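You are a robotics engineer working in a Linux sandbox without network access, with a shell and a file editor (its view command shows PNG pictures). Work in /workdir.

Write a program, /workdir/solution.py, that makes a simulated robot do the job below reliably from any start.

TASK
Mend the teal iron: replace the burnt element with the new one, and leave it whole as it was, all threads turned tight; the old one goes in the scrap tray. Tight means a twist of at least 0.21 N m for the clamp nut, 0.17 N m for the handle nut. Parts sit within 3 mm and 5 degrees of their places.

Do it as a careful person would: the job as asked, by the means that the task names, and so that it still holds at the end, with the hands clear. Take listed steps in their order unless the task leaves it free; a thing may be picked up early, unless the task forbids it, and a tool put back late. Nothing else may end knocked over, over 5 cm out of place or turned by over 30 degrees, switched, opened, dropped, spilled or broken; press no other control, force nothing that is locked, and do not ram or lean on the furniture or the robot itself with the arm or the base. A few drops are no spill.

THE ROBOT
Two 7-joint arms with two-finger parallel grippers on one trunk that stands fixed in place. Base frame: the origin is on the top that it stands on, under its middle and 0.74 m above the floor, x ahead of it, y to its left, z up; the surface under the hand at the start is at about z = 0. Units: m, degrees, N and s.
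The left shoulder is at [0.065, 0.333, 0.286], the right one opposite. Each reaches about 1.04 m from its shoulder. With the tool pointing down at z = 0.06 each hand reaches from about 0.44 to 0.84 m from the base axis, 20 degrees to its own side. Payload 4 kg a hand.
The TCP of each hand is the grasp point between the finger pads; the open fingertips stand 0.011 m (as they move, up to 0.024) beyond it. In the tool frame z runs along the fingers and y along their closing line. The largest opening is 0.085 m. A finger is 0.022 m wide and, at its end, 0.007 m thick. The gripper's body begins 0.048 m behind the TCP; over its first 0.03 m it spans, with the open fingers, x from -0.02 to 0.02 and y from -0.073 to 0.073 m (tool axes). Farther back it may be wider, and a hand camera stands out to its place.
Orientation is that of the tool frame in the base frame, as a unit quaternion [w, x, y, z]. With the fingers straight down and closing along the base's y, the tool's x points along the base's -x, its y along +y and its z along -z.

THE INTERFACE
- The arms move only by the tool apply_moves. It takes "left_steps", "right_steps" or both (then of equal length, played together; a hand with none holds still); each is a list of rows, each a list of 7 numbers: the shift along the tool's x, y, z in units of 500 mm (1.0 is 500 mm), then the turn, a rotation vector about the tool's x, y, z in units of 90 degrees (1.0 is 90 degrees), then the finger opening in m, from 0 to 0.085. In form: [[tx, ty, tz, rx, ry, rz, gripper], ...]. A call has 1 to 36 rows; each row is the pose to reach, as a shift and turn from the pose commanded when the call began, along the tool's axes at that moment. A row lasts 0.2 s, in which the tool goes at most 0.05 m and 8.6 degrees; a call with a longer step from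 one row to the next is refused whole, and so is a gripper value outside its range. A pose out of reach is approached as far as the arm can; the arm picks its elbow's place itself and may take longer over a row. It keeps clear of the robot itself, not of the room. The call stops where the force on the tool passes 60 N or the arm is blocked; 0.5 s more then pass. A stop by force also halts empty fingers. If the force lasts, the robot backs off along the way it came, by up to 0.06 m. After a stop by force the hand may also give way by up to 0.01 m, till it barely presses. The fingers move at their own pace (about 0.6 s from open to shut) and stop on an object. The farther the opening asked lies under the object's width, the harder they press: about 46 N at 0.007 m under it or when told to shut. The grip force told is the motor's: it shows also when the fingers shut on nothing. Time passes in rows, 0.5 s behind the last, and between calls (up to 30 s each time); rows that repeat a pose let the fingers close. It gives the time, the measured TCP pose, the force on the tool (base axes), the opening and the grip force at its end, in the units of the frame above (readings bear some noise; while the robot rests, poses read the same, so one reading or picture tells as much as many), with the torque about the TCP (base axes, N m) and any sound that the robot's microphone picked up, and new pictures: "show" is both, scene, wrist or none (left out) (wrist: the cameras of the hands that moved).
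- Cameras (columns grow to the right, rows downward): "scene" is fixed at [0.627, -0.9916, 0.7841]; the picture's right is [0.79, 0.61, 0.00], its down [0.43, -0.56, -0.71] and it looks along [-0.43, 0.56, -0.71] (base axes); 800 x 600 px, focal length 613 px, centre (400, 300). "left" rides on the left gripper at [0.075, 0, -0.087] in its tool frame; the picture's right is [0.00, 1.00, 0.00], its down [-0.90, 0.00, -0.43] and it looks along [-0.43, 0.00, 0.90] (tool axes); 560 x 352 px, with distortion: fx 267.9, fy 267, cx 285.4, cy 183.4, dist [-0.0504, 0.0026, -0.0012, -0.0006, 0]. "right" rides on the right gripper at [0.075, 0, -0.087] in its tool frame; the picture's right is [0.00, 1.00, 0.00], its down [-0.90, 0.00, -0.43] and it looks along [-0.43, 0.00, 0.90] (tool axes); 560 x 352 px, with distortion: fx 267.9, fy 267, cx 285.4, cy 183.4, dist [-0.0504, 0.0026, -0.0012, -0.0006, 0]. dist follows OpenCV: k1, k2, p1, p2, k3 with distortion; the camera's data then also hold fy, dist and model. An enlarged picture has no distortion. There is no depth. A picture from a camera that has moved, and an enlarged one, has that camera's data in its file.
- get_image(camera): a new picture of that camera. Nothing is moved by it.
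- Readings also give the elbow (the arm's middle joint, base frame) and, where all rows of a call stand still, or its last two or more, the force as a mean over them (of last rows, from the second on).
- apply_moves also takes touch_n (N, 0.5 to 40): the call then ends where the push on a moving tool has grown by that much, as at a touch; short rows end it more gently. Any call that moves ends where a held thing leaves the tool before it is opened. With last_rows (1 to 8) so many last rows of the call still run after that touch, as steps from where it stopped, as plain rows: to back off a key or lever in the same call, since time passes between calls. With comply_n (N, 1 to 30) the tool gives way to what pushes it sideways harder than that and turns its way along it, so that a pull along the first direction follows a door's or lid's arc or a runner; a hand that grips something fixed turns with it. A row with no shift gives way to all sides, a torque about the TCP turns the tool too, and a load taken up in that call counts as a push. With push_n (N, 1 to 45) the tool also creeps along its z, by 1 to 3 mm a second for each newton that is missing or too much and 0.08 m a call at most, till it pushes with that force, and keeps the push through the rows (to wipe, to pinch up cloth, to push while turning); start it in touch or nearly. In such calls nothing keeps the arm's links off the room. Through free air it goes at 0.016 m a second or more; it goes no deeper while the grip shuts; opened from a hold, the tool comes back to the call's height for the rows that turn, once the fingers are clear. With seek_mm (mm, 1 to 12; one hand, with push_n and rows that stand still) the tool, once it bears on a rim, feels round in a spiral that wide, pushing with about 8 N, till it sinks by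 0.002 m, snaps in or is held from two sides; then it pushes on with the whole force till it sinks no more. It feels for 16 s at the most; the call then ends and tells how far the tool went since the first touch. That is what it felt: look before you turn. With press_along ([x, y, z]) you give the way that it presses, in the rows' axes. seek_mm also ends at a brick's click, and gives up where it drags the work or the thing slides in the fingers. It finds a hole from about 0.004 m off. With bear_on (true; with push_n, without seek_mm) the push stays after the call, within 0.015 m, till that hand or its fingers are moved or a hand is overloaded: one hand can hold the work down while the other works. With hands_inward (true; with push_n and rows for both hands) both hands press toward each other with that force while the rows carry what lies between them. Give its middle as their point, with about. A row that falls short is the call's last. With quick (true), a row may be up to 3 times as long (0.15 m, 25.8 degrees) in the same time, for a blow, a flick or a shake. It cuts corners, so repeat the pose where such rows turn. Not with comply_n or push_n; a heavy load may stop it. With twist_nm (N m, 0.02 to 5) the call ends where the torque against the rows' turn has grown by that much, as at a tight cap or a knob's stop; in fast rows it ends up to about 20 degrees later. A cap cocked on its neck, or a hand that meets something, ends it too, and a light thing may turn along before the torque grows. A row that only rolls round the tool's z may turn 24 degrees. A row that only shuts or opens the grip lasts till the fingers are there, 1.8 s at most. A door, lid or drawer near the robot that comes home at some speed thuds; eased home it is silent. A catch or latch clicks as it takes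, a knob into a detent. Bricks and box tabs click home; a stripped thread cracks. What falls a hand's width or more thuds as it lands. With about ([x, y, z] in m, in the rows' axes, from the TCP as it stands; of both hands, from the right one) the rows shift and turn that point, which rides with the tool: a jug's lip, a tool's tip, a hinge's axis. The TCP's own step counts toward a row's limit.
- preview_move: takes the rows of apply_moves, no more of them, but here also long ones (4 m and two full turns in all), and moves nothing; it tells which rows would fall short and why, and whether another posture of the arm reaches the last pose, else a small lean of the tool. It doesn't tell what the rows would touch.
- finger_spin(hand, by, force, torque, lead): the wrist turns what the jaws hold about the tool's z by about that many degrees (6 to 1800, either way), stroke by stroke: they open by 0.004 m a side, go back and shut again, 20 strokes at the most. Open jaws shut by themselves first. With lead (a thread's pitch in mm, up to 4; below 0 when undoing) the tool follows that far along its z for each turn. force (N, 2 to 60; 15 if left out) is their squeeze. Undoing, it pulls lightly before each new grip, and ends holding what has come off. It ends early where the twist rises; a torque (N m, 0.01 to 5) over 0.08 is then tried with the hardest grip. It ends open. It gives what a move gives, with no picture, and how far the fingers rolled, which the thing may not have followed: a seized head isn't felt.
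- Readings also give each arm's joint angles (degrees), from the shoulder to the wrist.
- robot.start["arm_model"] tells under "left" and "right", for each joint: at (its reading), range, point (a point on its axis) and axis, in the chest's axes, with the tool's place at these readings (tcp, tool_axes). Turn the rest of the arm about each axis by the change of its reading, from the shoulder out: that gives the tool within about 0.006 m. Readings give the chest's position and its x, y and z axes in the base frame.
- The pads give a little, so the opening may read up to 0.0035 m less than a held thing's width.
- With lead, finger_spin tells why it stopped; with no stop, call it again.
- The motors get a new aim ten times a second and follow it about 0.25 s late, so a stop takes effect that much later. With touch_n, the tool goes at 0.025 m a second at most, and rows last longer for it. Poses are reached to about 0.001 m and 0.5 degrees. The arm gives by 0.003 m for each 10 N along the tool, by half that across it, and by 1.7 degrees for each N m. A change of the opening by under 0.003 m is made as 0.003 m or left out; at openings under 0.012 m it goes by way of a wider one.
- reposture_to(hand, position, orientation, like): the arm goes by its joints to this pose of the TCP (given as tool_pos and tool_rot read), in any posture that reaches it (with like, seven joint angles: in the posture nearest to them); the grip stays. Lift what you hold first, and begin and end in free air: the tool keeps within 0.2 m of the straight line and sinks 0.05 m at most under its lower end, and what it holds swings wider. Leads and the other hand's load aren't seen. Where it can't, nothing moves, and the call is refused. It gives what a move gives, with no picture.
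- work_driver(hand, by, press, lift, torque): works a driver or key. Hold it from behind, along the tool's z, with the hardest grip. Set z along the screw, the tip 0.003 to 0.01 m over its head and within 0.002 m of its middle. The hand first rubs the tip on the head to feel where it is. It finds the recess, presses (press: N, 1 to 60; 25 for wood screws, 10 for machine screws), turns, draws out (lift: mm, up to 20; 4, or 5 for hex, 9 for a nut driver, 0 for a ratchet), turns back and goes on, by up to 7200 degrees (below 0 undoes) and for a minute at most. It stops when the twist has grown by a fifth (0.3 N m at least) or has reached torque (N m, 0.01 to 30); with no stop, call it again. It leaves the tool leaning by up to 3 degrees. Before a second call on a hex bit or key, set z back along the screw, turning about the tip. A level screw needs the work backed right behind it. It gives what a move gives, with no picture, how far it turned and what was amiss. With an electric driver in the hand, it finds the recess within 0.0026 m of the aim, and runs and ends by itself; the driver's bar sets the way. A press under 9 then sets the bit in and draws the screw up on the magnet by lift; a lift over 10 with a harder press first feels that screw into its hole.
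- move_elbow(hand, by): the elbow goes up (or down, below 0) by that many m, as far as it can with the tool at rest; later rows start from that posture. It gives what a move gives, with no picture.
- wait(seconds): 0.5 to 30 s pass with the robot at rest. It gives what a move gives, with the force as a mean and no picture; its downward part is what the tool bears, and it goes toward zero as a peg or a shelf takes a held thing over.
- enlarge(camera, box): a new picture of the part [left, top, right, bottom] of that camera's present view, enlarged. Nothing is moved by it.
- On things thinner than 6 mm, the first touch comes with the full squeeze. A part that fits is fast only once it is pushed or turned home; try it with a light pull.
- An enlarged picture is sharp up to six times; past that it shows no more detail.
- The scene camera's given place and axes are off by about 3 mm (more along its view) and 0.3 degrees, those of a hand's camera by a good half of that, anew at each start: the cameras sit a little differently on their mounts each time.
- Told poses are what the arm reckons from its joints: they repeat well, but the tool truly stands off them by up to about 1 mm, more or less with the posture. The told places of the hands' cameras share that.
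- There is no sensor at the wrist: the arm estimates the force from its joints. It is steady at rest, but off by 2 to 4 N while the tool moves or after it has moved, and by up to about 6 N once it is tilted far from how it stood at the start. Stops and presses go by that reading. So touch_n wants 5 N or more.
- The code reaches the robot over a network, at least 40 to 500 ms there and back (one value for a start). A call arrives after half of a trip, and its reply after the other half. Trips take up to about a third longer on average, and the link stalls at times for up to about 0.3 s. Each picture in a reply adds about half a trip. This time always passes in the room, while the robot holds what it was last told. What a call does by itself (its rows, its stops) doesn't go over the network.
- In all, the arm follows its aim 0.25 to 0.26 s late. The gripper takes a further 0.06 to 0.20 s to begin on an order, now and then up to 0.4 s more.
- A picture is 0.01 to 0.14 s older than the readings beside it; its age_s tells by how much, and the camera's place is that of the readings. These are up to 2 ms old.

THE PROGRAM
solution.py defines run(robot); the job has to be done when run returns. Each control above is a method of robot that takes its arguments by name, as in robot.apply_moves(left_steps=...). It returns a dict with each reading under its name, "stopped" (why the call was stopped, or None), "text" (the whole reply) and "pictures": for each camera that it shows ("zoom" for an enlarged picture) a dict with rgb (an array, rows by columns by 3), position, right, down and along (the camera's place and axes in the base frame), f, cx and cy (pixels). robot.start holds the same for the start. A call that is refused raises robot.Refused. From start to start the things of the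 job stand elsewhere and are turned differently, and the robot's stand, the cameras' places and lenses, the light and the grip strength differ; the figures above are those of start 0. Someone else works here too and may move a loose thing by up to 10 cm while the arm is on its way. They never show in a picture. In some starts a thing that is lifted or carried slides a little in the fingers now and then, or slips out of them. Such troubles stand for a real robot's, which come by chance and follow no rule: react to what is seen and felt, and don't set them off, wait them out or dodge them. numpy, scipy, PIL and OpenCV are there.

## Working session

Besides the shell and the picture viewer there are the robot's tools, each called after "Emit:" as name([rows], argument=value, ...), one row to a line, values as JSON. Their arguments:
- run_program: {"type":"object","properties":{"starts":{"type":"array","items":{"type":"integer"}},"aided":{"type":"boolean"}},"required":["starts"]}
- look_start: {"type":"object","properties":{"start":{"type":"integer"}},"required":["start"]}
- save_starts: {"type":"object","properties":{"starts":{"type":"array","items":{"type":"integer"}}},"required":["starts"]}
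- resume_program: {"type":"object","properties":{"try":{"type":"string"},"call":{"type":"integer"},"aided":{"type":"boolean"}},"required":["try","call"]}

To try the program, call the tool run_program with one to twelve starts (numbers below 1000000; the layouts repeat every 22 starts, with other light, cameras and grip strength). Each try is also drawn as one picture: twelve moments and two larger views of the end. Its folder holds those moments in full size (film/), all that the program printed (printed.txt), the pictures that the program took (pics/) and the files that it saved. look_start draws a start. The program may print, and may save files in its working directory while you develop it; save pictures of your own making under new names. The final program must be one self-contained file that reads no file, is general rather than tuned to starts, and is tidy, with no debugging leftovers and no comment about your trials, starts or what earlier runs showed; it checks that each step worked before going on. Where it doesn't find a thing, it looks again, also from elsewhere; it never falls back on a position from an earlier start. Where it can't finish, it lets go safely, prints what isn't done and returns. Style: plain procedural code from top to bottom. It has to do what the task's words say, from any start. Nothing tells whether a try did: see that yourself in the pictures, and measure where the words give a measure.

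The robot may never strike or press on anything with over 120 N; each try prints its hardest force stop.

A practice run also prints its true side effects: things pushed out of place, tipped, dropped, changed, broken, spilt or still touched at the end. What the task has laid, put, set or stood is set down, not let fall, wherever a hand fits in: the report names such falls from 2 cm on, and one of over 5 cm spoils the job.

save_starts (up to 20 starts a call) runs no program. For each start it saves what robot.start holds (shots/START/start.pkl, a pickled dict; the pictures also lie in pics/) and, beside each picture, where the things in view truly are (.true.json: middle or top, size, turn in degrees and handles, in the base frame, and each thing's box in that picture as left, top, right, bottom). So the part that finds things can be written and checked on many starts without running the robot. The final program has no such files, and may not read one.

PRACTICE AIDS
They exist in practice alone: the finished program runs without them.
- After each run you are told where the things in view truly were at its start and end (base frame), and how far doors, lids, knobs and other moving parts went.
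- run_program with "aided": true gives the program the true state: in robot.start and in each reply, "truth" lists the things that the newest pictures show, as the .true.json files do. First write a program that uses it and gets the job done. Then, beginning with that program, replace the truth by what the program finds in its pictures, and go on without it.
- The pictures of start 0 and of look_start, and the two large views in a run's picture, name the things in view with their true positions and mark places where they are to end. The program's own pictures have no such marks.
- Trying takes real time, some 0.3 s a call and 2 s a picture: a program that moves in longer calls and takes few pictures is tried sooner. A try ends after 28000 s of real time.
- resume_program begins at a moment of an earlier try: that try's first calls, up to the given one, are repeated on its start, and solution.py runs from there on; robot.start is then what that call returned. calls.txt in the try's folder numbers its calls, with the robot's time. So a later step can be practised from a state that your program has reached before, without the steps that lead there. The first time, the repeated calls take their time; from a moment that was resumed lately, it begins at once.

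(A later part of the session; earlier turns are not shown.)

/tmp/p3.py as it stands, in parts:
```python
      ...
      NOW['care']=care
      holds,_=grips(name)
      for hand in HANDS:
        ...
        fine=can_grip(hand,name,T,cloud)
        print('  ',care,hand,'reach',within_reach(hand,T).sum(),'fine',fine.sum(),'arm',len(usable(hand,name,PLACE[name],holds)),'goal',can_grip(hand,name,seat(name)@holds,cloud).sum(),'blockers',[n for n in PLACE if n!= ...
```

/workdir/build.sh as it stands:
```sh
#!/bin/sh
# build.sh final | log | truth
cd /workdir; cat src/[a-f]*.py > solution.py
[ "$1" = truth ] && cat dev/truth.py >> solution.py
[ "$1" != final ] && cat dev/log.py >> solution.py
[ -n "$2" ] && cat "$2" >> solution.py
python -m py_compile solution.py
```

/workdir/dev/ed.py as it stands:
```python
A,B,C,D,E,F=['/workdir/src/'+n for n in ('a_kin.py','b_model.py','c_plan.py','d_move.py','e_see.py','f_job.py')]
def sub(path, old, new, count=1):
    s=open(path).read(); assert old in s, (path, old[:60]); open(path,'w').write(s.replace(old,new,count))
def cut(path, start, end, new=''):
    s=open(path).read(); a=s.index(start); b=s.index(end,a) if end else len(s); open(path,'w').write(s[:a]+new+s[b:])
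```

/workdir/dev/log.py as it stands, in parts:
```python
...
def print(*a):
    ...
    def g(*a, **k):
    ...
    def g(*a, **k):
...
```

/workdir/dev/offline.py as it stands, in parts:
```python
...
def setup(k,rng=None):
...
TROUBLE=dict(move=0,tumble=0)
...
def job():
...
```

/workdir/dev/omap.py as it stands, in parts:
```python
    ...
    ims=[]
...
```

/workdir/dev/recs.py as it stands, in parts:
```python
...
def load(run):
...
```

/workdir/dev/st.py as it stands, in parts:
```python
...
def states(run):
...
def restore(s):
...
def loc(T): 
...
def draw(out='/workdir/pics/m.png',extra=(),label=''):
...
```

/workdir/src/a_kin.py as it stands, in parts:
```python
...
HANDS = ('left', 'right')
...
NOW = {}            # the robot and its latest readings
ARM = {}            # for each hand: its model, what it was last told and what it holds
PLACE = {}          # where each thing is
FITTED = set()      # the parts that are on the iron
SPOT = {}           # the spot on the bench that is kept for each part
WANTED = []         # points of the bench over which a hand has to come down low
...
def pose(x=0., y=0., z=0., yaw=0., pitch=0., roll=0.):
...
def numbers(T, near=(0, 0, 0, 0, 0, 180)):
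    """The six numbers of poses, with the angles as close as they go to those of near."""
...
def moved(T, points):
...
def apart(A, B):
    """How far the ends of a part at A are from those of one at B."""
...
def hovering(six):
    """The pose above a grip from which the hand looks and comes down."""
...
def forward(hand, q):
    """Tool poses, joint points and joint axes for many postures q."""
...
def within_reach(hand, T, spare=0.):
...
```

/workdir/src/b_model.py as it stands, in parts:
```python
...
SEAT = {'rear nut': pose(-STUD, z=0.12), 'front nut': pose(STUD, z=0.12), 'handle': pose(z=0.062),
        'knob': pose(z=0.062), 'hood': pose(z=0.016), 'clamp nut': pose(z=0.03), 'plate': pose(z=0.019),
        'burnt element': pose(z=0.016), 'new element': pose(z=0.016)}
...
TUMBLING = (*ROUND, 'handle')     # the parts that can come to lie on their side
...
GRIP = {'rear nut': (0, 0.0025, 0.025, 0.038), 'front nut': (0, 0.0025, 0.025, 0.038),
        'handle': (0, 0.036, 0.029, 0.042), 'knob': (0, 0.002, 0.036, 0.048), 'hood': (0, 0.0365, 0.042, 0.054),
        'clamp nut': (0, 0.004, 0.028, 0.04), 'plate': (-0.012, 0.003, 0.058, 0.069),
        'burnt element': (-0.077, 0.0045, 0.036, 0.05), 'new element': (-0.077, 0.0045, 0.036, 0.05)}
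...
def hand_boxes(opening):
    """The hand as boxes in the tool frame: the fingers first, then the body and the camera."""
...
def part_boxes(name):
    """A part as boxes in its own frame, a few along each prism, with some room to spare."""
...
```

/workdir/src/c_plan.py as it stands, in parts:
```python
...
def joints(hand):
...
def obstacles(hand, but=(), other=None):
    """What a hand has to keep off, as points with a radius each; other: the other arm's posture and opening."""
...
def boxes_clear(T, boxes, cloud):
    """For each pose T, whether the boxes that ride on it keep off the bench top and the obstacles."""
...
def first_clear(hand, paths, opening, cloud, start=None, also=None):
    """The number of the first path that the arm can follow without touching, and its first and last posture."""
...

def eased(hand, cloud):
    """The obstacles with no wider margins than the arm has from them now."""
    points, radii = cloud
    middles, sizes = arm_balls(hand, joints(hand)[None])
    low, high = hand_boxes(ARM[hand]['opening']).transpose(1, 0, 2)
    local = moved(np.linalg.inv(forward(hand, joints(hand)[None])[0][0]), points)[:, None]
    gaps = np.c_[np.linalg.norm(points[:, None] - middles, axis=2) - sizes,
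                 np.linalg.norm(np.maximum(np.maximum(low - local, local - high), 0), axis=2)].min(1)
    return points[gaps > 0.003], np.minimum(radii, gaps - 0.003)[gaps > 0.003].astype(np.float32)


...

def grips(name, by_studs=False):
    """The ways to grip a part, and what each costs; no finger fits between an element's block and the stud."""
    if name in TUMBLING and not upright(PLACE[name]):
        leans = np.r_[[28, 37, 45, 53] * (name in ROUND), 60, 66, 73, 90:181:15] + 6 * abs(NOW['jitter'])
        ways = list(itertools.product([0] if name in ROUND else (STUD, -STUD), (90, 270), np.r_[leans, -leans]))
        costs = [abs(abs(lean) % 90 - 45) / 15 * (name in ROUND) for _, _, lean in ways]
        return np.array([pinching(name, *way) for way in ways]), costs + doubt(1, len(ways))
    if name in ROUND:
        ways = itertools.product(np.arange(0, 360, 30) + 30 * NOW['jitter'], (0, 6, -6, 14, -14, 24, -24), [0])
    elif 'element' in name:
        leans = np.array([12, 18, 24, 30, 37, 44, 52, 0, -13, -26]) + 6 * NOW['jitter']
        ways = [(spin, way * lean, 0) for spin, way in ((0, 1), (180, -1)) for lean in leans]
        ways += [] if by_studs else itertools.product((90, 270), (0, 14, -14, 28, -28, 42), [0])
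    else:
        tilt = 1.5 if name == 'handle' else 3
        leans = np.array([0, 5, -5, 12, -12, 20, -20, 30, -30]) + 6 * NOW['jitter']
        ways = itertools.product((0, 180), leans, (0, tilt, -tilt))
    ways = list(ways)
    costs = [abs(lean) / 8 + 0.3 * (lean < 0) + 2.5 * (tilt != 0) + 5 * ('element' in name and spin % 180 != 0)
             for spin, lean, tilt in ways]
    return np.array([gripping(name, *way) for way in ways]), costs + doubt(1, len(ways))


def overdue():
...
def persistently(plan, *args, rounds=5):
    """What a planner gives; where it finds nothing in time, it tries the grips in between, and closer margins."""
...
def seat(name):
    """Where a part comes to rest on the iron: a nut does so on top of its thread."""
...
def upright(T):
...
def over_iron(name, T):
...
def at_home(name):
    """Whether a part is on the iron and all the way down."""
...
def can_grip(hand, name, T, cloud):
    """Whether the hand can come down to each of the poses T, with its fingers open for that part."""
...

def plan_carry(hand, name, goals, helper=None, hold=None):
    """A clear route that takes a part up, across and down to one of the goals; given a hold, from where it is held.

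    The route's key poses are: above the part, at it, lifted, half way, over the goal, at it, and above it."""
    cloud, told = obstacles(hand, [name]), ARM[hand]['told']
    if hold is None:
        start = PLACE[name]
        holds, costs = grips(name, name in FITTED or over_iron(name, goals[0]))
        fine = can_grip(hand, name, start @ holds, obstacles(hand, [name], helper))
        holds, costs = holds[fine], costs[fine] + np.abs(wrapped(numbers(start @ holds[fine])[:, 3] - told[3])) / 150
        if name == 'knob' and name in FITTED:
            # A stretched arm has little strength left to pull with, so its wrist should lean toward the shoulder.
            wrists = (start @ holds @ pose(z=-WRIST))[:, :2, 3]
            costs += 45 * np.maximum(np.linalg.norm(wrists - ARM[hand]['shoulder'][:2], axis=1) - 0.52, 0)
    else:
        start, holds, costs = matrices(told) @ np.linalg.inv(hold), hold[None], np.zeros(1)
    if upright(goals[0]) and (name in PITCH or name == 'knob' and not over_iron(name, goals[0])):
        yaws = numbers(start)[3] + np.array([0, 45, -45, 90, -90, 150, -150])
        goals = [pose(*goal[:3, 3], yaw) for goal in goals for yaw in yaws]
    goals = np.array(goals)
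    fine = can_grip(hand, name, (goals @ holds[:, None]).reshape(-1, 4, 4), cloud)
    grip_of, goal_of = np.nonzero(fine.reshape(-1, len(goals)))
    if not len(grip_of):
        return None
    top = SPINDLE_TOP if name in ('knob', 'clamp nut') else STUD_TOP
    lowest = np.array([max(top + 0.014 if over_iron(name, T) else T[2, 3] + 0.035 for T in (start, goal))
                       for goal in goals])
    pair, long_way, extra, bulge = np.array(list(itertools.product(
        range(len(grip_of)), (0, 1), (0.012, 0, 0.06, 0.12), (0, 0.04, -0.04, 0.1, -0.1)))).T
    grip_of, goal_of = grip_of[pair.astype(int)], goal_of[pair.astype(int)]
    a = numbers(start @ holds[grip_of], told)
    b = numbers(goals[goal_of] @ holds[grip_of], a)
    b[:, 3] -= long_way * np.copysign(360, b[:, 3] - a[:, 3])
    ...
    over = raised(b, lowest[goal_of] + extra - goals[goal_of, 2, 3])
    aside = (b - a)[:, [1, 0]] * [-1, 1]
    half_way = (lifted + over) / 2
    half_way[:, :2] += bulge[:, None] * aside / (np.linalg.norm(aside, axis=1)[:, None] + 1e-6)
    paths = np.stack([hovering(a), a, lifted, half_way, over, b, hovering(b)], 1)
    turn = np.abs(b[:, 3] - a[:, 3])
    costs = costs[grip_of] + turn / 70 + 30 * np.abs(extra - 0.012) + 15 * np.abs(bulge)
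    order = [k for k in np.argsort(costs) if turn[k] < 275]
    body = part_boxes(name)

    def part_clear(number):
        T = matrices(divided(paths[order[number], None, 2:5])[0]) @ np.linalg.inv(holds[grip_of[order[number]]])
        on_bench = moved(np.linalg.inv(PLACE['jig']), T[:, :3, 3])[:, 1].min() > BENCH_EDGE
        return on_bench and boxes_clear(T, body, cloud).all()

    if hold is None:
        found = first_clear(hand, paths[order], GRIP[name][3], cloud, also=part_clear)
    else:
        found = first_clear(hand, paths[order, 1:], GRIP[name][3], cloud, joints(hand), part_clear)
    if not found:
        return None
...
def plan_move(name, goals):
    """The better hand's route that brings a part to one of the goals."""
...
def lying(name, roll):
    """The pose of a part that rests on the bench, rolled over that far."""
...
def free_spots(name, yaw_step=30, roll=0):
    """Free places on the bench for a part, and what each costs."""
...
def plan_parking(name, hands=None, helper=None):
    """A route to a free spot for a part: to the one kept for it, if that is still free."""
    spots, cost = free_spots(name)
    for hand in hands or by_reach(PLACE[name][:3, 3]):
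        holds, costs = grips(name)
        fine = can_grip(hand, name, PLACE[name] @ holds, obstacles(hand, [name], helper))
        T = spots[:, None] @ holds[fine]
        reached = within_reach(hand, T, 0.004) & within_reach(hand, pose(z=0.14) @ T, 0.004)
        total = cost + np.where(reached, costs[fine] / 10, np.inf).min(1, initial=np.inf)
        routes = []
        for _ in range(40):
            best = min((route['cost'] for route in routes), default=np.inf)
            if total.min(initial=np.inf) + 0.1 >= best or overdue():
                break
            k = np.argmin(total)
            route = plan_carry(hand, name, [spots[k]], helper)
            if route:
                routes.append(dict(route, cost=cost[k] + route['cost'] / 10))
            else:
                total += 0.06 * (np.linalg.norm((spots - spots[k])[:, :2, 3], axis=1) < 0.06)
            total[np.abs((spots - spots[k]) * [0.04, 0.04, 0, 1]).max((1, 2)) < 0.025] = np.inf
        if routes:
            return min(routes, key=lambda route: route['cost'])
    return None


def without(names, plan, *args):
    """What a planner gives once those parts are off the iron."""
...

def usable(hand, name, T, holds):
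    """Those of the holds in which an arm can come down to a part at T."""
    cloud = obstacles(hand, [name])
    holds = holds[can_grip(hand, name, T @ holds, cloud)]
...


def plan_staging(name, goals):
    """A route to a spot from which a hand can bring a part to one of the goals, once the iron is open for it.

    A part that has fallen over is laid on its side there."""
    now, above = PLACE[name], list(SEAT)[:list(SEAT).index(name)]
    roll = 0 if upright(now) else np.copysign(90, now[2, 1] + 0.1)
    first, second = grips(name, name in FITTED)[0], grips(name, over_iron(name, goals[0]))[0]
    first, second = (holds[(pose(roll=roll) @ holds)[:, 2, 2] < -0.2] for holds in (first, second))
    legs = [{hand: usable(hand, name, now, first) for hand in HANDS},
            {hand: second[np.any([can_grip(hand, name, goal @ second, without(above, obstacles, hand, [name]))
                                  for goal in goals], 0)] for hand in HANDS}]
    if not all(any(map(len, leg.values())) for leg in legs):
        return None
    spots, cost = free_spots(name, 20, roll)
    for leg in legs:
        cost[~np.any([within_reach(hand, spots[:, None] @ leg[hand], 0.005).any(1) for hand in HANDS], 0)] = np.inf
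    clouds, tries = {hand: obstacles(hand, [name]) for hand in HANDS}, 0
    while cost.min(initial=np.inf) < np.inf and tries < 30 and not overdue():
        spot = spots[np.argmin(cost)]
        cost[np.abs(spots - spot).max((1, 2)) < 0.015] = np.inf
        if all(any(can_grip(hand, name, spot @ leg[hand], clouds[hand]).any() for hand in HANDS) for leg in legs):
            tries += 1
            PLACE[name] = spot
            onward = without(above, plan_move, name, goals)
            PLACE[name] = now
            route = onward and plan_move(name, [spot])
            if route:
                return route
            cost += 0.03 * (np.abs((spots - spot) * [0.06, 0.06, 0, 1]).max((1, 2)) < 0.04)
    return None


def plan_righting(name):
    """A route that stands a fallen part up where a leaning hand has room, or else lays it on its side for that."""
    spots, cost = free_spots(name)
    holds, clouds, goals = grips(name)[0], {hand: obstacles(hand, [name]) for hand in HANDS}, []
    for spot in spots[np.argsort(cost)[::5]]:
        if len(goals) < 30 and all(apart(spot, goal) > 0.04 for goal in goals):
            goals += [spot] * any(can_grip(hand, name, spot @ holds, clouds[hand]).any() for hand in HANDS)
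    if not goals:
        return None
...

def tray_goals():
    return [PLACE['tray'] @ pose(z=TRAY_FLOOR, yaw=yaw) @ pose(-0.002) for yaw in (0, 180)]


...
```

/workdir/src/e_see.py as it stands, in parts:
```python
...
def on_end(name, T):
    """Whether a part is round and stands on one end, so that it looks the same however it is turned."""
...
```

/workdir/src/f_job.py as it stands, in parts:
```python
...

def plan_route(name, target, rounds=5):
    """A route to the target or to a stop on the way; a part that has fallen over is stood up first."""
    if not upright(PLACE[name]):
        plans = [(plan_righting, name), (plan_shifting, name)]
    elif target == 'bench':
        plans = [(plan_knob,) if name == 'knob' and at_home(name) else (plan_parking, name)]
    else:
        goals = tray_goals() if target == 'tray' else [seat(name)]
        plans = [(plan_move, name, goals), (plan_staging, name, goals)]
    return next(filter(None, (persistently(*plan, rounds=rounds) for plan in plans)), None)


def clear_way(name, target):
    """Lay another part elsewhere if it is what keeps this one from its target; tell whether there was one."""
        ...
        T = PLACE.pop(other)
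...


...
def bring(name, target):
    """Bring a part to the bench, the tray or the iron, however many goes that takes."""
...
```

View /workdir/pics/m.png

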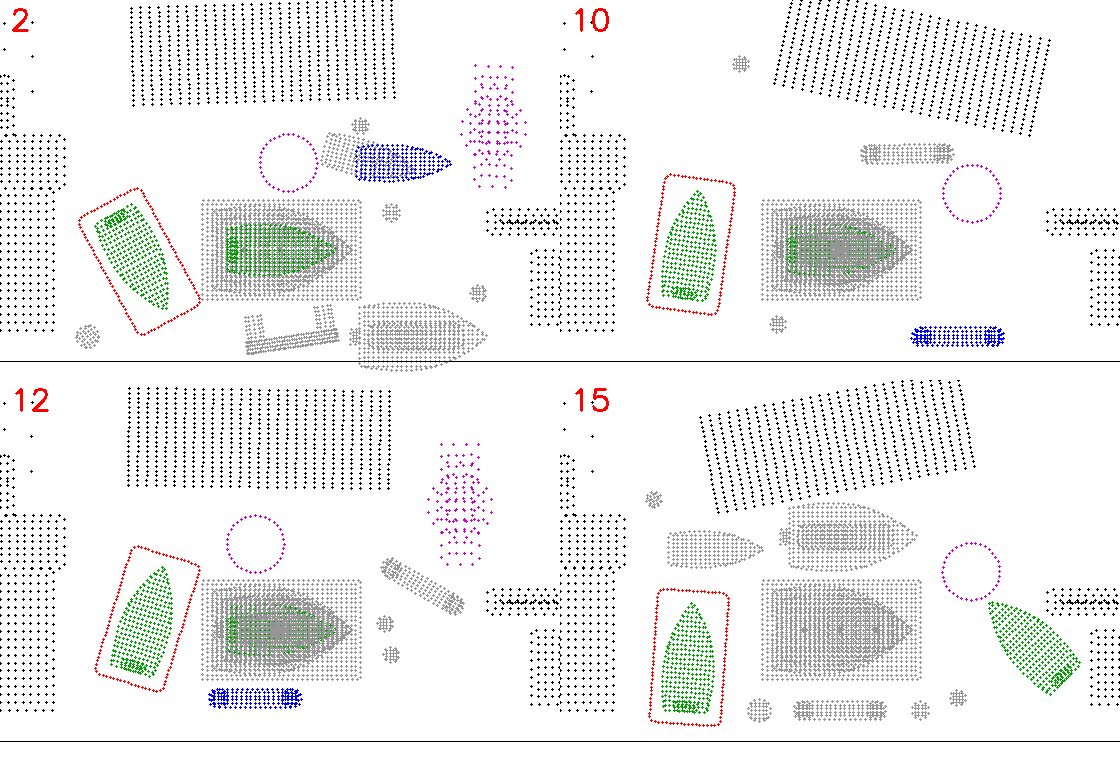

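```bash
cd /workdir; cat > /tmp/e4.py <<'EOF'
exec(open('/workdir/dev/ed.py').read())
# grips for a given pose
sub(C,'''def grips(name, by_studs=False):
    """The ways to grip a part, and what each costs; no finger fits between an element's block and the stud."""
    if name in TUMBLING and not upright(PLACE[name]):''','''def grips(name, T, by_studs=False):
    """The ways to grip a part at T, and what each costs; no finger fits between an element's block and the stud."""
    if name in TUMBLING and not upright(T):''')
sub(C,"grips(name, name in FITTED or over_iron(name, goals[0]))","grips(name, start, name in FITTED or over_iron(name, goals[0]))")
sub(C,"        holds, costs = grips(name)\n","        holds, costs = grips(name, PLACE[name])\n")
sub(C,'''def plan_carry(''','''def can_take(name, T, holds, clouds):
    """Whether an arm can come down to a part at T in any of its holds; holds and clouds are given for each hand."""
    for hand, some in holds.items():
        ends = numbers((T @ some)[can_grip(hand, name, T @ some, clouds[hand])])
        if first_clear(hand, np.stack([hovering(ends), ends], 1), GRIP[name][3], clouds[hand]):
            return True
    return False


def plan_carry(''')
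cut(C,'def usable','def tray_goals','''def plan_staging(name, goals):
    """A route to a spot from which a hand can bring a part to one of the goals, once the iron is open for it.

    A part that has fallen over is laid on its side there."""
    now, above = PLACE[name], list(SEAT)[:list(SEAT).index(name)]
    roll = 0 if upright(now) else np.copysign(90, now[2, 1] + 0.1)
    clouds, legs, tries = {hand: obstacles(hand, [name]) for hand in HANDS}, [{}, {}], 0
    first, second = (grips(name, now, by_studs)[0] for by_studs in (name in FITTED, over_iron(name, goals[0])))
    first, second = (holds[(pose(roll=roll) @ holds)[:, 2, 2] < -0.2] for holds in (first, second))
    for hand in HANDS:
        opened = without(above, obstacles, hand, [name])
        legs[0][hand] = first[[can_take(name, now, {hand: hold[None]}, clouds) for hold in first]]
        legs[1][hand] = second[np.any([can_grip(hand, name, goal @ second, opened) for goal in goals], 0)]
    if not all(any(map(len, leg.values())) for leg in legs):
        return None
    spots, cost = free_spots(name, 20, roll)
    for leg in legs:
        cost[~np.any([within_reach(hand, spots[:, None] @ leg[hand], 0.005).any(1) for hand in HANDS], 0)] = np.inf
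    while cost.min(initial=np.inf) < np.inf and tries < 30 and not overdue():
        spot = spots[np.argmin(cost)]
        cost[np.abs(spots - spot).max((1, 2)) < 0.015] = np.inf
        if all(can_take(name, spot, leg, clouds) for leg in legs):
            tries += 1
            PLACE[name] = spot
            onward = without(above, plan_move, name, goals)
            PLACE[name] = now
            route = onward and plan_move(name, [spot])
            if route:
                return route
        cost += 0.01 * (np.abs((spots - spot) * [0.06, 0.06, 0, 1]).max((1, 2)) < 0.04)
    return None


def roomy_spots(name):
    """Some spots where a hand that leans far can stand a fallen part up, and from which it can be taken again."""
    spots, cost = free_spots(name)
    clouds, found = {hand: obstacles(hand, [name]) for hand in HANDS}, []
    pinches, plain = grips(name, PLACE[name])[0], grips(name, pose())[0]
    legs = [dict.fromkeys(HANDS, holds) for holds in (pinches[pinches[:, 2, 2] < -0.2], plain)]
    for spot in spots[np.argsort(cost)[::5]]:
        if len(found) < 30 and all(apart(spot, other) > 0.04 for other in found) and not overdue():
            found += [spot] * all(can_take(name, spot, leg, clouds) for leg in legs)
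    return found


def plan_righting(name):
    """A route that stands a fallen part up, or else lays it on its side for that."""
    goals = roomy_spots(name)
    route = goals and (plan_move(name, goals) or plan_staging(name, goals))
    for _ in range(7):
        if goals and not route and on_end(name, PLACE[name]):
            PLACE[name] = PLACE[name] @ pose(yaw=135)
            route = plan_staging(name, goals)
    return route


def plan_shifting(name):
    """A route that takes a fallen part, just as it lies, to a spot with more room round it."""
    down = lying(name, 90 * round(numbers(PLACE[name])[5] / 90))
    spots = free_spots(name, 45, numbers(down)[5])[0]
    tall = obstacles('left', [name])[0]
    room = cKDTree(tall[(tall[:, 2] > 0.02) & (tall[:, 2] < 0.2), :2]).query(spots[:, :2, 3])[0]
    room[np.linalg.norm((spots - PLACE[name])[:, :2, 3], axis=1) < 0.05] = 0
    while room.max(initial=0) > 0 and not overdue():
        away = np.linalg.norm((spots - spots[np.argmax(room)])[:, :2, 3], axis=1)
        route = plan_move(name, spots[away < 0.001])
        if route:
            return route
        room[away < 0.03] = 0
    return None


''')
sub(C,'''    down = lying(name, 90 * round(numbers(PLACE[name])[5] / 90))
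    spots = free_spots(name, 45, numbers(down)[5])[0]
''','''    spots = free_spots(name, 45, 90 * round(numbers(PLACE[name])[5] / 90))[0]
''')
# a part that lies close by something keeps no wider margin from it than it has
sub(C,'''def eased(hand, cloud):''','''def gaps_to(T, boxes, points):
    """How far each point is from the boxes that ride on T."""
    local = moved(np.linalg.inv(T), points)[:, None]
    return np.linalg.norm(np.maximum(np.maximum(boxes[:, 0] - local, local - boxes[:, 1]), 0), axis=2).min(1)


def eased(hand, cloud):''')
cut(C,"    low, high = hand_boxes(ARM[hand]['opening']).transpose(1, 0, 2)\n","    return points[gaps > 0.003]",'''    gaps = np.minimum((np.linalg.norm(points[:, None] - middles, axis=2) - sizes).min(1),
                      gaps_to(forward(hand, joints(hand)[None])[0][0], hand_boxes(ARM[hand]['opening']), points))
''')
sub(C,"    body = part_boxes(name)\n",'''    body = part_boxes(name)
    # A part that lies close by something may stay that close as it comes up.
    beside = gaps_to(start, body + [[0, 0, 0], [0, 0, 0.3]], cloud[0])
    around_part = cloud[0], np.where(beside > 0.003, np.minimum(cloud[1], beside - 0.002), cloud[1])
''')
sub(C,"boxes_clear(T, body, cloud)","boxes_clear(T, body, around_part)")
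sub(F,"    return next(filter(None, (persistently(*plan, rounds=rounds) for plan in plans)), None)","    return next(filter(None, (persistently(*plan, rounds=rounds) for plan in plans)), None)")
EOF
python /tmp/e4.py; grep -n "grips(" src/*.py; cat > /tmp/p5.py <<'EOF'
exec(open('/workdir/dev/offline.py').read().split("if __name__")[0])
RNG=np.random.default_rng(0)
for a in sys.argv[1:]:
    k,name=a.split(':')
    restore(states('046_start58')[-2] if k=='046' else pickle.load(open(f'/tmp/st{k}.pkl','rb'))); out=[]; t=time.time()
    try: bring(name,'iron')
    except Trouble as e: out.append('FAILED '+str(e))
    print(k,f'{time.time()-t:.0f}s',out,flush=True)
EOF
export OMP_NUM_THREADS=1 OPENBLAS_NUM_THREADS=1; timeout 560 python /tmp/p5.py "046:clamp nut" 10_21:handle "15_21:new element" "15_13:new element" & timeout 560 python /tmp/p5.py 13_13:plate 17_13:hood 2_21:plate; wait
```

```text
src/c_plan.py:172:def grips(name, T, by_studs=False):
src/c_plan.py:259:        holds, costs = grips(name, start, name in FITTED or over_iron(name, goals[0]))
src/c_plan.py:370:        holds, costs = grips(name, PLACE[name])
src/c_plan.py:407:    first, second = (grips(name, now, by_studs)[0] for by_studs in (name in FITTED, over_iron(name, goals[0])))
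src/c_plan.py:437:    pinches, plain = grips(name, PLACE[name])[0], grips(name, pose())[0]
13_13 2s ['plate:r l18 t17(-0.02,0.14,0)', 'plate:r l-0 t0']
17_13 0s ['hood:r l-20 t-11']
2_21 8s ['FAILED the plate has no way to the iron']
046 12s ['clamp n:l l45 t-90(0.18,-0.09,0)', 'clamp n:r l-37 t-0(0.16,-0.15,-0)', 'clamp n:r l-0 t0']
10_21 0s ['handle:r l-30 t-1']
15_21 3s ['new ele:l l13 t-134(0.30,-0.07,0)', 'new ele:r l37 t0']
15_13 9s ['new ele:l l13 t-109(0.25,-0.07,0)', 'new ele:r l30 t0']
```

```bash
cd /workdir; export OMP_NUM_THREADS=1 OPENBLAS_NUM_THREADS=1
(timeout 2400 python dev/offline.py 21 0.12 0.9 0 4 6 8 10 12 14 16 18 20 2 > /tmp/o1.txt 2>&1 &) ; timeout 2400 python dev/offline.py 22 0.12 0.9 1 3 5 7 9 11 13 15 17 19 21 > /tmp/o2.txt 2>&1; cat /tmp/o1.txt /tmp/o2.txt
```

```text
Still running in the background as job /tmp/bash_jobs.1000/df41df540438 (pid 14372).
```

```bash
cat /tmp/o1.txt /tmp/o2.txt
```

```text
0 28s spots 13s ROLLED rear nut 0(-0.33,0.02,55) TUMBLE 90(-0.17,0.18,10)
4 51s spots 5s ROLLED rear nut 180(-0.12,-0.17,114) TUMBLE -90(-0.03,-0.15,5)
6 27s spots 5s ROLLED clamp nut 90(0.10,-0.16,-118) MOVED clamp nut(-0.18,-0.05,-119) TUMBLE 90(-0.24,-0.09,3)
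8 124s spots 88s MOVED knob(-0.14,-0.16,2) TUMBLE 90(0.35,-0.05,-76) ROLLED front nut 0(0.21,0.21,122)
10 37s spots 11s TUMBLE -90(0.21,-0.15,7) MOVED handle(-0.14,0.24,-16)
1 204s spots 4s ROLLED front nut 90(0.03,0.12,-42) MOVED plate(-0.14,0.17,-11) TUMBLE 180(-0.02,-0.13,4)
3 45s spots 4s ROLLED clamp nut 180(0.15,-0.14,-29) MOVED new element(0.22,-0.06,138) TUMBLE -90(0.06,0.11,6)
5 39s spots 5s ROLLED rear nut 90(0.14,-0.11,-74) TUMBLE 180(0.06,0.12,-7) MOVED handle(0.19,0.09,74)
7 109s spots 4s ROLLED front nut 90(-0.10,0.14,110) TUMBLE 180(0.02,-0.14,10) MOVED handle(0.24,0.03,106)
9 289s spots 145s ROLLED rear nut 180(0.09,0.13,142) MOVED knob(-0.03,-0.12,19) TUMBLE 180(0.32,-0.07,-60)
11 17s spots 6s MOVED knob(-0.13,-0.13,-15)
13 69s spots 32s ROLLED clamp nut 90(-0.08,0.13,-138) TUMBLE 180(0.00,-0.12,2)
15 50s spots 6s ROLLED rear nut 180(-0.17,0.15,-34) MOVED handle(-0.17,0.11,14) TUMBLE 180(-0.18,0.12,6)
17 39s spots 4s ROLLED rear nut 90(-0.29,-0.11,4) MOVED clamp nut(-0.06,-0.12,8) TUMBLE 180(-0.22,0.16,-33)
19 62s spots 18s ROLLED knob 0(0.05,0.11,119) TUMBLE 180(0.13,-0.15,-14) MOVED front nut(0.12,0.12,-16)
21 44s spots 5s TUMBLE 90(-0.01,-0.11,-7) ROLLED rear nut 180(0.21,0.01,111)
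```

```bash
cd /workdir; pkill -f offline.py; export OMP_NUM_THREADS=1 OPENBLAS_NUM_THREADS=1; cat > /tmp/p6.py <<'EOF'
exec(open('/workdir/dev/offline.py').read().split("if __name__")[0])
seed,k=21,12; TROUBLE.update(move=0.12,tumble=0.9)
RNG=np.random.default_rng(seed*100+k); setup(k,RNG); out=[]
_pr=plan_righting
def plan_righting(name):
    print(out[-3:]); draw(); pickle.dump(dict(PLACE=PLACE,FITTED=FITTED,SPOT=SPOT,NOW=NOW,ARM=ARM,WANTED=WANTED),open(f'/tmp/stup.pkl','wb')); sys.exit()
job()
EOF
timeout 300 python /tmp/p6.py; cat > /tmp/p2.py <<'EOF'
exec(open('/workdir/dev/st.py').read())
restore(pickle.load(open('/tmp/stup.pkl','rb')))
name=[n for n in SEAT if not upright(PLACE[n])][0]
t=time.time(); goals=roomy_spots(name); print(len(goals),time.time()-t,[loc(g) for g in goals])
_pm=plan_move
def plan_move(n,g):
    t=time.time(); r=_pm(n,g); print('  plan_move from',loc(PLACE[n]),'roll',numbers(PLACE[n],(0,)*6)[5].round(),'to',len(g),loc(g[0]),bool(r),f'{time.time()-t:.1f}s',flush=True); return r
for i in range(8):
    PLACE[name]=PLACE[name]@pose(yaw=135); NOW['until']=time.process_time()+20
    t=time.time(); r=plan_staging(name,goals); print(i,bool(r),time.time()-t)
EOF
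timeout 250 python /tmp/p2.py | head -70
```

```text
['new ele:r l-30 t-104', 'plate:l l-0 t30', 'ROLLED clamp nut 180(0.18,0.09,-37)']
22 2.3579516410827637 ['(0.17,0.06,0)', '(0.16,0.12,0)', '(0.13,0.16,0)', '(0.20,0.10,0)', '(0.23,0.07,0)', '(0.10,0.19,0)', '(0.23,0.03,0)', '(0.27,0.06,0)', '(0.25,-0.02,0)', '(-0.27,0.18,0)', '(0.27,0.02,0)', '(-0.23,0.19,0)', '(-0.14,-0.15,0)', '(-0.32,0.23,0)', '(-0.32,-0.14,0)', '(0.28,-0.07,0)', '(0.32,-0.09,0)', '(-0.17,-0.12,0)', '(0.29,-0.03,0)', '(-0.23,-0.14,0)', '(-0.27,-0.13,0)', '(0.32,-0.14,0)']
0 False 0.32834959030151367
1 False 0.15444064140319824
2 False 15.255887746810913
3 False 0.22404217720031738
  plan_move from (0.17,0.06,20) roll 90.0 to 22 (0.17,0.06,0) True 13.9s
  plan_move from (0.18,0.09,8) roll -180.0 to 1 (0.17,0.06,20) False 0.2s
  plan_move from (0.17,0.06,-160) roll 90.0 to 22 (0.17,0.06,0) True 4.6s
  plan_move from (0.18,0.09,8) roll -180.0 to 1 (0.17,0.06,-160) False 0.4s
4 False 20.596493244171143
5 False 15.50761866569519
6 False 0.1707744598388672
  plan_move from (0.17,0.06,20) roll 90.0 to 22 (0.17,0.06,0) True 13.1s
  plan_move from (0.18,0.09,-37) roll -180.0 to 1 (0.17,0.06,20) False 0.1s
  plan_move from (0.21,0.07,40) roll 90.0 to 22 (0.17,0.06,0) True 6.3s
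  plan_move from (0.18,0.09,-37) roll -180.0 to 1 (0.21,0.07,40) False 0.1s
7 False 21.28742027282715
```

View /workdir/pics/m.png

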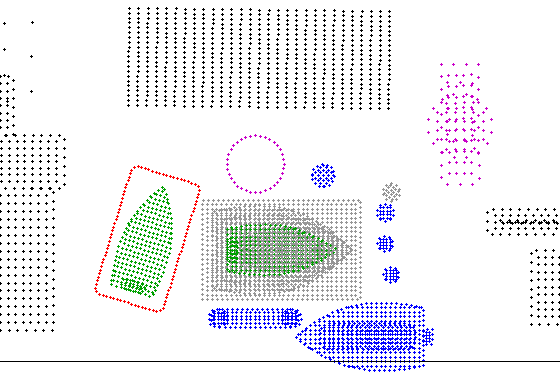

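```bash
cd /workdir; cat > /tmp/e5.py <<'EOF'
exec(open('/workdir/dev/ed.py').read())
sub(C,'''            tries += 1
            PLACE[name] = spot
            onward = without(above, plan_move, name, goals)
            PLACE[name] = now
            route = onward and plan_move(name, [spot])
            if route:
                return route
''','''            route, tries = plan_move(name, [spot]), tries + 1
            PLACE[name] = spot
            onward = route and without(above, plan_move, name, goals)
            PLACE[name] = now
            if onward:
                return route
''')
cut(C,'def plan_righting','def tray_goals','''def plan_shifting(name):
    """A route that takes a fallen part, just as it lies, to a spot with more room round it."""
    spots = free_spots(name, 45, 90 * round(numbers(PLACE[name])[5] / 90))[0]
    points = obstacles('left', [name])[0]
    tall = cKDTree(points[(points[:, 2] > 0.02) & (points[:, 2] < 0.2), :2])
    gain = tall.query(spots[:, :2, 3])[0] - tall.query(PLACE[name][:2, 3])[0]
    for _ in range(20):
        if gain.max(initial=0) < 0.015:
            break
        away = np.linalg.norm((spots - spots[np.argmax(gain)])[:, :2, 3], axis=1)
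        route = plan_move(name, spots[away < 0.001])
        if route:
            return route
        gain[away < 0.03] = 0
    return None


def plan_righting(name):
    """A route that stands a fallen part up, or else lays it on its side for that, or else shifts it."""
    goals = roomy_spots(name)
    route = goals and (plan_move(name, goals) or plan_staging(name, goals))
    for _ in range(7):
        if goals and not route and on_end(name, PLACE[name]):
            PLACE[name] = PLACE[name] @ pose(yaw=135)
            route = plan_staging(name, goals)
    return route or plan_shifting(name)


''')
sub(C,"    grip_of, goal_of = np.nonzero(fine.reshape(-1, len(goals)))\n    if not len(grip_of):\n        return None\n",
      "    pairs = np.argwhere(fine.reshape(-1, len(goals)))\n    if not len(pairs):\n        return None\n    grip_of, goal_of = pairs[::len(pairs) // 600 + 1].T\n")
cut(F,'def plan_route','def clear_way','''def plan_route(name, target, rounds=5):
    """A route to the target or to a stop on the way; a part that has fallen over is stood up first."""
    if not upright(PLACE[name]):
        plans = [(plan_righting, name)]
    elif target == 'bench':
        plans = [(plan_knob,) if name == 'knob' and at_home(name) else (plan_parking, name)]
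    else:
        goals = tray_goals() if target == 'tray' else [seat(name)]
        plans = [(plan_move, name, goals), (plan_staging, name, goals)]
    return next(filter(None, (persistently(*plan, rounds=rounds) for plan in plans)), None)


''')
EOF
python /tmp/e5.py; export OMP_NUM_THREADS=1 OPENBLAS_NUM_THREADS=1; timeout 560 python /tmp/p5.py "up:clamp nut" "046:clamp nut" &  timeout 560 python /tmp/p5.py 10_21:handle "15_21:new element" "15_13:new element"; wait
```

```text
10_21 0s ['handle:r l-30 t-1']
15_21 3s ['new ele:l l13 t-134(0.30,-0.07,0)', 'new ele:r l37 t0']
15_13 7s ['new ele:l l13 t-109(0.25,-0.07,0)', 'new ele:r l30 t0']
up 21s ['clamp n:l l45 t257(0.23,0.00,-140)', 'clamp n:l l-24 t-0(0.23,0.07,-140)', 'clamp n:l l14 t45']
046 11s ['clamp n:l l45 t-90(0.18,-0.09,0)', 'clamp n:r l-37 t-0(0.16,-0.15,-0)', 'clamp n:r l-0 t0']
```

```bash
cd /workdir; export OMP_NUM_THREADS=1 OPENBLAS_NUM_THREADS=1
(timeout 570 python dev/offline.py 21 0.12 0.9 12 14 16 18 20 2 > /tmp/o1.txt 2>&1 &) ; timeout 570 python dev/offline.py 23 0.25 0.5 0 6 10 12 19 18 8 15 > /tmp/o2.txt 2>&1; cat /tmp/o1.txt /tmp/o2.txt
```

```text
12 73s spots 17s MOVED new element(0.31,-0.02,104) ROLLED clamp nut 180(0.18,0.09,-37) TUMBLE 90(-0.02,-0.11,11)
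14 49s spots 6s ROLLED front nut 0(0.20,0.04,-131) TUMBLE 180(0.02,-0.16,0) MOVED front nut(0.23,0.13,-147)
16 44s spots 18s MOVED hood(0.27,-0.07,-15) TUMBLE 180(-0.02,0.16,-22)
18 59s spots 30s ROLLED front nut 180(0.16,0.09,1)
20 75s spots 37s ROLLED rear nut 0(0.09,0.11,-27) TUMBLE 180(0.21,-0.10,-23)
2 204s spots 65s ROLLED knob 180(0.11,0.11,-175) MOVED knob(0.10,0.19,163) TUMBLE 90(-0.01,-0.10,1)
0 49s spots 14s ROLLED front nut 90(-0.30,-0.13,10) MOVED hood(0.28,-0.12,-6) TUMBLE 180(-0.23,0.14,-9)
6 59s spots 6s ROLLED front nut 180(-0.08,0.15,-99) TUMBLE 90(-0.26,-0.09,-6) MOVED handle(-0.28,-0.07,-12)
10 30s MOVED new element(0.22,-0.13,7) spots 14s TUMBLE -90(-0.23,0.15,-23)
12 125s spots 75s MOVED plate(0.05,-0.15,-12) TUMBLE 90(0.18,0.18,-24)
19 81s spots 21s ROLLED knob 0(-0.05,-0.13,25) TUMBLE 90(0.17,-0.07,51) MOVED rear nut(-0.13,-0.16,4)
18 59s spots 47s MOVED plate(0.17,0.11,-49) FAILED the plate has no way to the iron
```

```bash
cd /workdir; export OMP_NUM_THREADS=1 OPENBLAS_NUM_THREADS=1; (timeout 500 python dev/offline.py 23 0.25 0.5 8 > /tmp/o2.txt 2>&1 &); sed -i "s/for k,name in .*:$/for k,name in [a.split(':') for a in sys.argv[1:]]:/; s/holds,_=grips(name)/holds,_=grips(name,PLACE[name])/; s/len(usable(hand,name,PLACE\[name\],holds))/can_take(name,PLACE[name],{hand:holds},{hand:cloud})/" /tmp/p3.py; python /tmp/p3.py 18_23:plate; cp /tmp/plan18_23.png pics/m.png
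```

```text
18_23 plate [ 0.085 -0.074  0.    41.368  0.     0.   ] (0.17,0.11,-49)
   1 left reach 54 fine 0 arm False goal 9 blockers []
   1 right reach 32 fine 0 arm False goal 0 blockers []
   0.35 left reach 54 fine 0 arm False goal 9 blockers []
   0.35 right reach 32 fine 0 arm False goal 0 blockers []
```

View /workdir/pics/m.png

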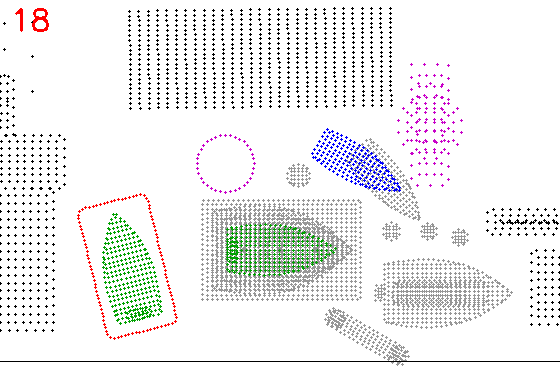

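```bash
cd /workdir; sleep 100; cat /tmp/o2.txt; pkill -f offline.py; ./build.sh final; awk 'length>120' solution.py; wc -l solution.py; grep -n "open(\|pickle\|truth\|DEV" solution.py; python - <<'EOF'
import ast,re
s=open('/workdir/solution.py').read(); t=ast.parse(s)
names=[n.name for n in t.body if isinstance(n,(ast.FunctionDef,ast.ClassDef))]+[x.id for n in t.body if isinstance(n,ast.Assign) for x in n.targets if isinstance(x,ast.Name)]
print('unused',[n for n in names if len(re.findall(r'\b'+n+r'\b',s))<2]); print('dup',{n for n in names if names.count(n)>1})
import builtins,symtable
def walk(tb):
    for sym in tb.get_symbols():
        if sym.is_global() and sym.is_referenced() and sym.get_name() not in top and not hasattr(builtins,sym.get_name()): print('undefined',tb.get_name(),sym.get_name())
    for c in tb.get_children(): walk(c)
tb=symtable.symtable(s,'s','exec'); top={x.get_name() for x in tb.get_symbols() if x.is_assigned() or x.is_imported() or x.is_namespace()}; walk(tb)
EOF
cp solution.py /tmp/final_v1.py
```

```text
2031 solution.py
unused []
dup set()
```

Emit:
run_program(starts=[88,91,96,122,128])

```text
start 88: the program ran to its end; ended at 2407 s after 826 calls; force stops 0; side effects: none; picture: runs/048_start88/film.png
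truly, at the start (base frame, m): new element middle [0.24, -0.272, 0.012], turned 48.0 degrees; iron hood middle [0.15, -0.538, 0.039], turned 90.0 degrees; iron handle middle [0.15, -0.542, 0.091], turned 90.0 degrees; heat knob middle [0.15, -0.542, 0.069], turned 90.0 degrees; handle nut middle [0.15, -0.599, 0.127], turned 90.0 degrees; handle nut middle [0.15, -0.485, 0.127], turned 90.0 degrees; scrap tray top [0.177, -0.749, 0.004], turned 99.0 degrees; soleplate middle [0.15, -0.53, 0.07], turned 90.0 degrees; scrap tray middle [0.177, -0.749, 0.011], turned 99.0 degrees; leaflet middle [-0.17, -0.553, 0.133], turned 99.0 degrees; grip pillar middle [0.07, -0.93, 0.023], turned -90.0 degrees; brass nut middle [0.14, -0.93, 0.007], turned -90.0 degrees; red reel middle [0.25, -0.045, 0.021], turned -90.0 degrees; blue reel middle [0.25, -0.12, 0.021], turned -90.0 degrees; cockerel latch middle [0.24, -0.94, 0.037], turned 90.0 degrees; wooden grip middle [-0.015, -0.965, 0.012], turned 90.0 degrees
truly, at the end (base frame, m): new element middle [0.149, -0.541, 0.027], turned 90.0 degrees; iron hood middle [0.149, -0.539, 0.039], turned 90.0 degrees; iron handle middle [0.148, -0.543, 0.091], turned 90.0 degrees; heat knob middle [0.149, -0.543, 0.069], turned 90.0 degrees; handle nut middle [0.149, -0.6, 0.127], turned 66.0 degrees; handle nut middle [0.149, -0.486, 0.127], turned 70.0 degrees; burnt element middle [0.176, -0.75, 0.016], turned 9.0 degrees; scrap tray top [0.177, -0.749, 0.004], turned 99.0 degrees
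The iron is mended.

start 91: the program ran to its end; ended at 2077 s after 635 calls; force stops 0; side effects: none; picture: runs/048_start91/film.png
truly, at the start (base frame, m): new element middle [0.362, -0.027, 0.012], turned -77.0 degrees; iron hood middle [0.486, -0.275, 0.039], turned 135.0 degrees; iron handle middle [0.489, -0.278, 0.091], turned 135.0 degrees; heat knob middle [0.489, -0.278, 0.069], turned 135.0 degrees; handle nut middle [0.529, -0.318, 0.127], turned 135.0 degrees; handle nut middle [0.449, -0.238, 0.127], turned 135.0 degrees; scrap tray top [0.681, -0.428, 0.004], turned 145.0 degrees; leaflet middle [0.383, -0.53, 0.133], turned 144.0 degrees; grip pillar middle [0.706, -0.609, 0.023], turned -45.0 degrees; wooden grip middle [0.671, -0.694, 0.012], turned 135.0 degrees; scrap tray middle [0.681, -0.428, 0.011], turned 145.0 degrees; grip pillar middle [0.756, -0.658, 0.023], turned -45.0 degrees; brass nut middle [0.756, -0.559, 0.007], turned -45.0 degrees; soleplate middle [0.481, -0.27, 0.07], turned 135.0 degrees; reel pin middle [0.205, -0.057, 0.044], turned -45.0 degrees; brass nut middle [0.805, -0.609, 0.007], turned -45.0 degrees
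truly, at the end (base frame, m): new element middle [0.485, -0.274, 0.028], turned 134.0 degrees; iron hood middle [0.484, -0.273, 0.039], turned 134.0 degrees; iron handle middle [0.486, -0.277, 0.091], turned 135.0 degrees; heat knob middle [0.487, -0.277, 0.069], turned 134.0 degrees; handle nut middle [0.526, -0.318, 0.127], turned 115.0 degrees; handle nut middle [0.447, -0.236, 0.127], turned 109.0 degrees; burnt element middle [0.68, -0.428, 0.016], turned 55.0 degrees; scrap tray top [0.681, -0.428, 0.004], turned 145.0 degrees
The iron is mended.

start 96: the program ran to its end; ended at 2330 s after 819 calls; force stops 0; side effects: none; picture: runs/048_start96/film.png
truly, at the start (base frame, m): new element middle [0.317, -0.077, 0.012], turned 52.0 degrees; iron hood middle [0.2, -0.338, 0.039], turned 90.0 degrees; iron handle middle [0.2, -0.342, 0.091], turned 90.0 degrees; heat knob middle [0.2, -0.342, 0.069], turned 90.0 degrees; handle nut middle [0.2, -0.399, 0.127], turned 90.0 degrees; handle nut middle [0.2, -0.285, 0.127], turned 90.0 degrees; blue reel middle [0.3, 0.08, 0.021], turned -90.0 degrees; soleplate middle [0.2, -0.331, 0.07], turned 90.0 degrees; cockerel latch middle [0.29, -0.74, 0.037], turned 90.0 degrees; red reel middle [0.3, 0.155, 0.021], turned -90.0 degrees; scrap tray middle [0.153, -0.571, 0.011], turned 88.0 degrees; yellow reel middle [0.225, 0.08, 0.021], turned -90.0 degrees
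truly, at the end (base frame, m): iron hood middle [0.2, -0.34, 0.039], turned 89.0 degrees; iron handle middle [0.201, -0.343, 0.091], turned 89.0 degrees; heat knob middle [0.2, -0.343, 0.069], turned 89.0 degrees; handle nut middle [0.199, -0.4, 0.127], turned 64.0 degrees; handle nut middle [0.201, -0.286, 0.127], turned 72.0 degrees; burnt element middle [0.152, -0.571, 0.016], turned -3.0 degrees; scrap tray top [0.153, -0.571, 0.004], turned 88.0 degrees
Trying again, as the new element has slipped out of the fingers.
The iron is mended.

start 122: the program ran to its end; ended at 2200 s after 719 calls; force stops 0; side effects: none; picture: runs/048_start122/film.png
truly, at the start (base frame, m): new element middle [0.206, -0.036, 0.012], turned -151.0 degrees; iron hood middle [0.2, -0.288, 0.039], turned 90.0 degrees; iron handle middle [0.2, -0.292, 0.091], turned 90.0 degrees; heat knob middle [0.2, -0.292, 0.069], turned 90.0 degrees; handle nut middle [0.2, -0.349, 0.127], turned 90.0 degrees; handle nut middle [0.2, -0.235, 0.127], turned 90.0 degrees; cockerel latch middle [0.29, -0.69, 0.037], turned 90.0 degrees; scrap tray middle [0.178, -0.506, 0.011], turned 73.0 degrees; soleplate middle [0.2, -0.281, 0.07], turned 90.0 degrees; blue reel middle [0.3, 0.13, 0.021], turned -90.0 degrees; brass nut middle [0.19, -0.68, 0.007], turned -90.0 degrees
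truly, at the end (base frame, m): new element middle [0.201, -0.287, 0.027], turned 90.0 degrees; iron hood middle [0.2, -0.284, 0.039], turned 90.0 degrees; iron handle middle [0.201, -0.29, 0.091], turned 91.0 degrees; heat knob middle [0.2, -0.29, 0.069], turned 91.0 degrees; handle nut middle [0.201, -0.347, 0.127], turned 63.0 degrees; handle nut middle [0.2, -0.233, 0.127], turned 73.0 degrees; burnt element middle [0.177, -0.508, 0.016], turned 164.0 degrees; scrap tray top [0.178, -0.506, 0.004], turned 73.0 degrees
Trying again, as the burnt element clings to the plate.
Trying again, as the fingers did not close on the knob.
The iron is mended.

start 128: the program ran to its end; ended at 2086 s after 639 calls; force stops 0; side effects: none; picture: runs/048_start128/film.png
truly, at the start (base frame, m): new element middle [0.185, 0.045, 0.012], turned -177.0 degrees; iron hood middle [0.2, -0.238, 0.039], turned 90.0 degrees; iron handle middle [0.2, -0.242, 0.091], turned 90.0 degrees; heat knob middle [0.2, -0.242, 0.069], turned 90.0 degrees; handle nut middle [0.2, -0.299, 0.127], turned 90.0 degrees; handle nut middle [0.2, -0.185, 0.127], turned 90.0 degrees; scrap tray top [0.225, -0.49, 0.004], turned 104.0 degrees; cockerel latch middle [0.29, -0.64, 0.037], turned 90.0 degrees; scrap tray middle [0.225, -0.49, 0.011], turned 104.0 degrees
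truly, at the end (base frame, m): iron hood middle [0.2, -0.237, 0.039], turned 88.0 degrees; iron handle middle [0.2, -0.241, 0.091], turned 89.0 degrees; heat knob middle [0.199, -0.241, 0.069], turned 88.0 degrees; handle nut middle [0.198, -0.298, 0.127], turned 63.0 degrees; handle nut middle [0.2, -0.184, 0.127], turned 66.0 degrees; burnt element middle [0.222, -0.493, 0.016], turned -166.0 degrees; scrap tray top [0.225, -0.49, 0.004], turned 104.0 degrees
The iron is mended.
```

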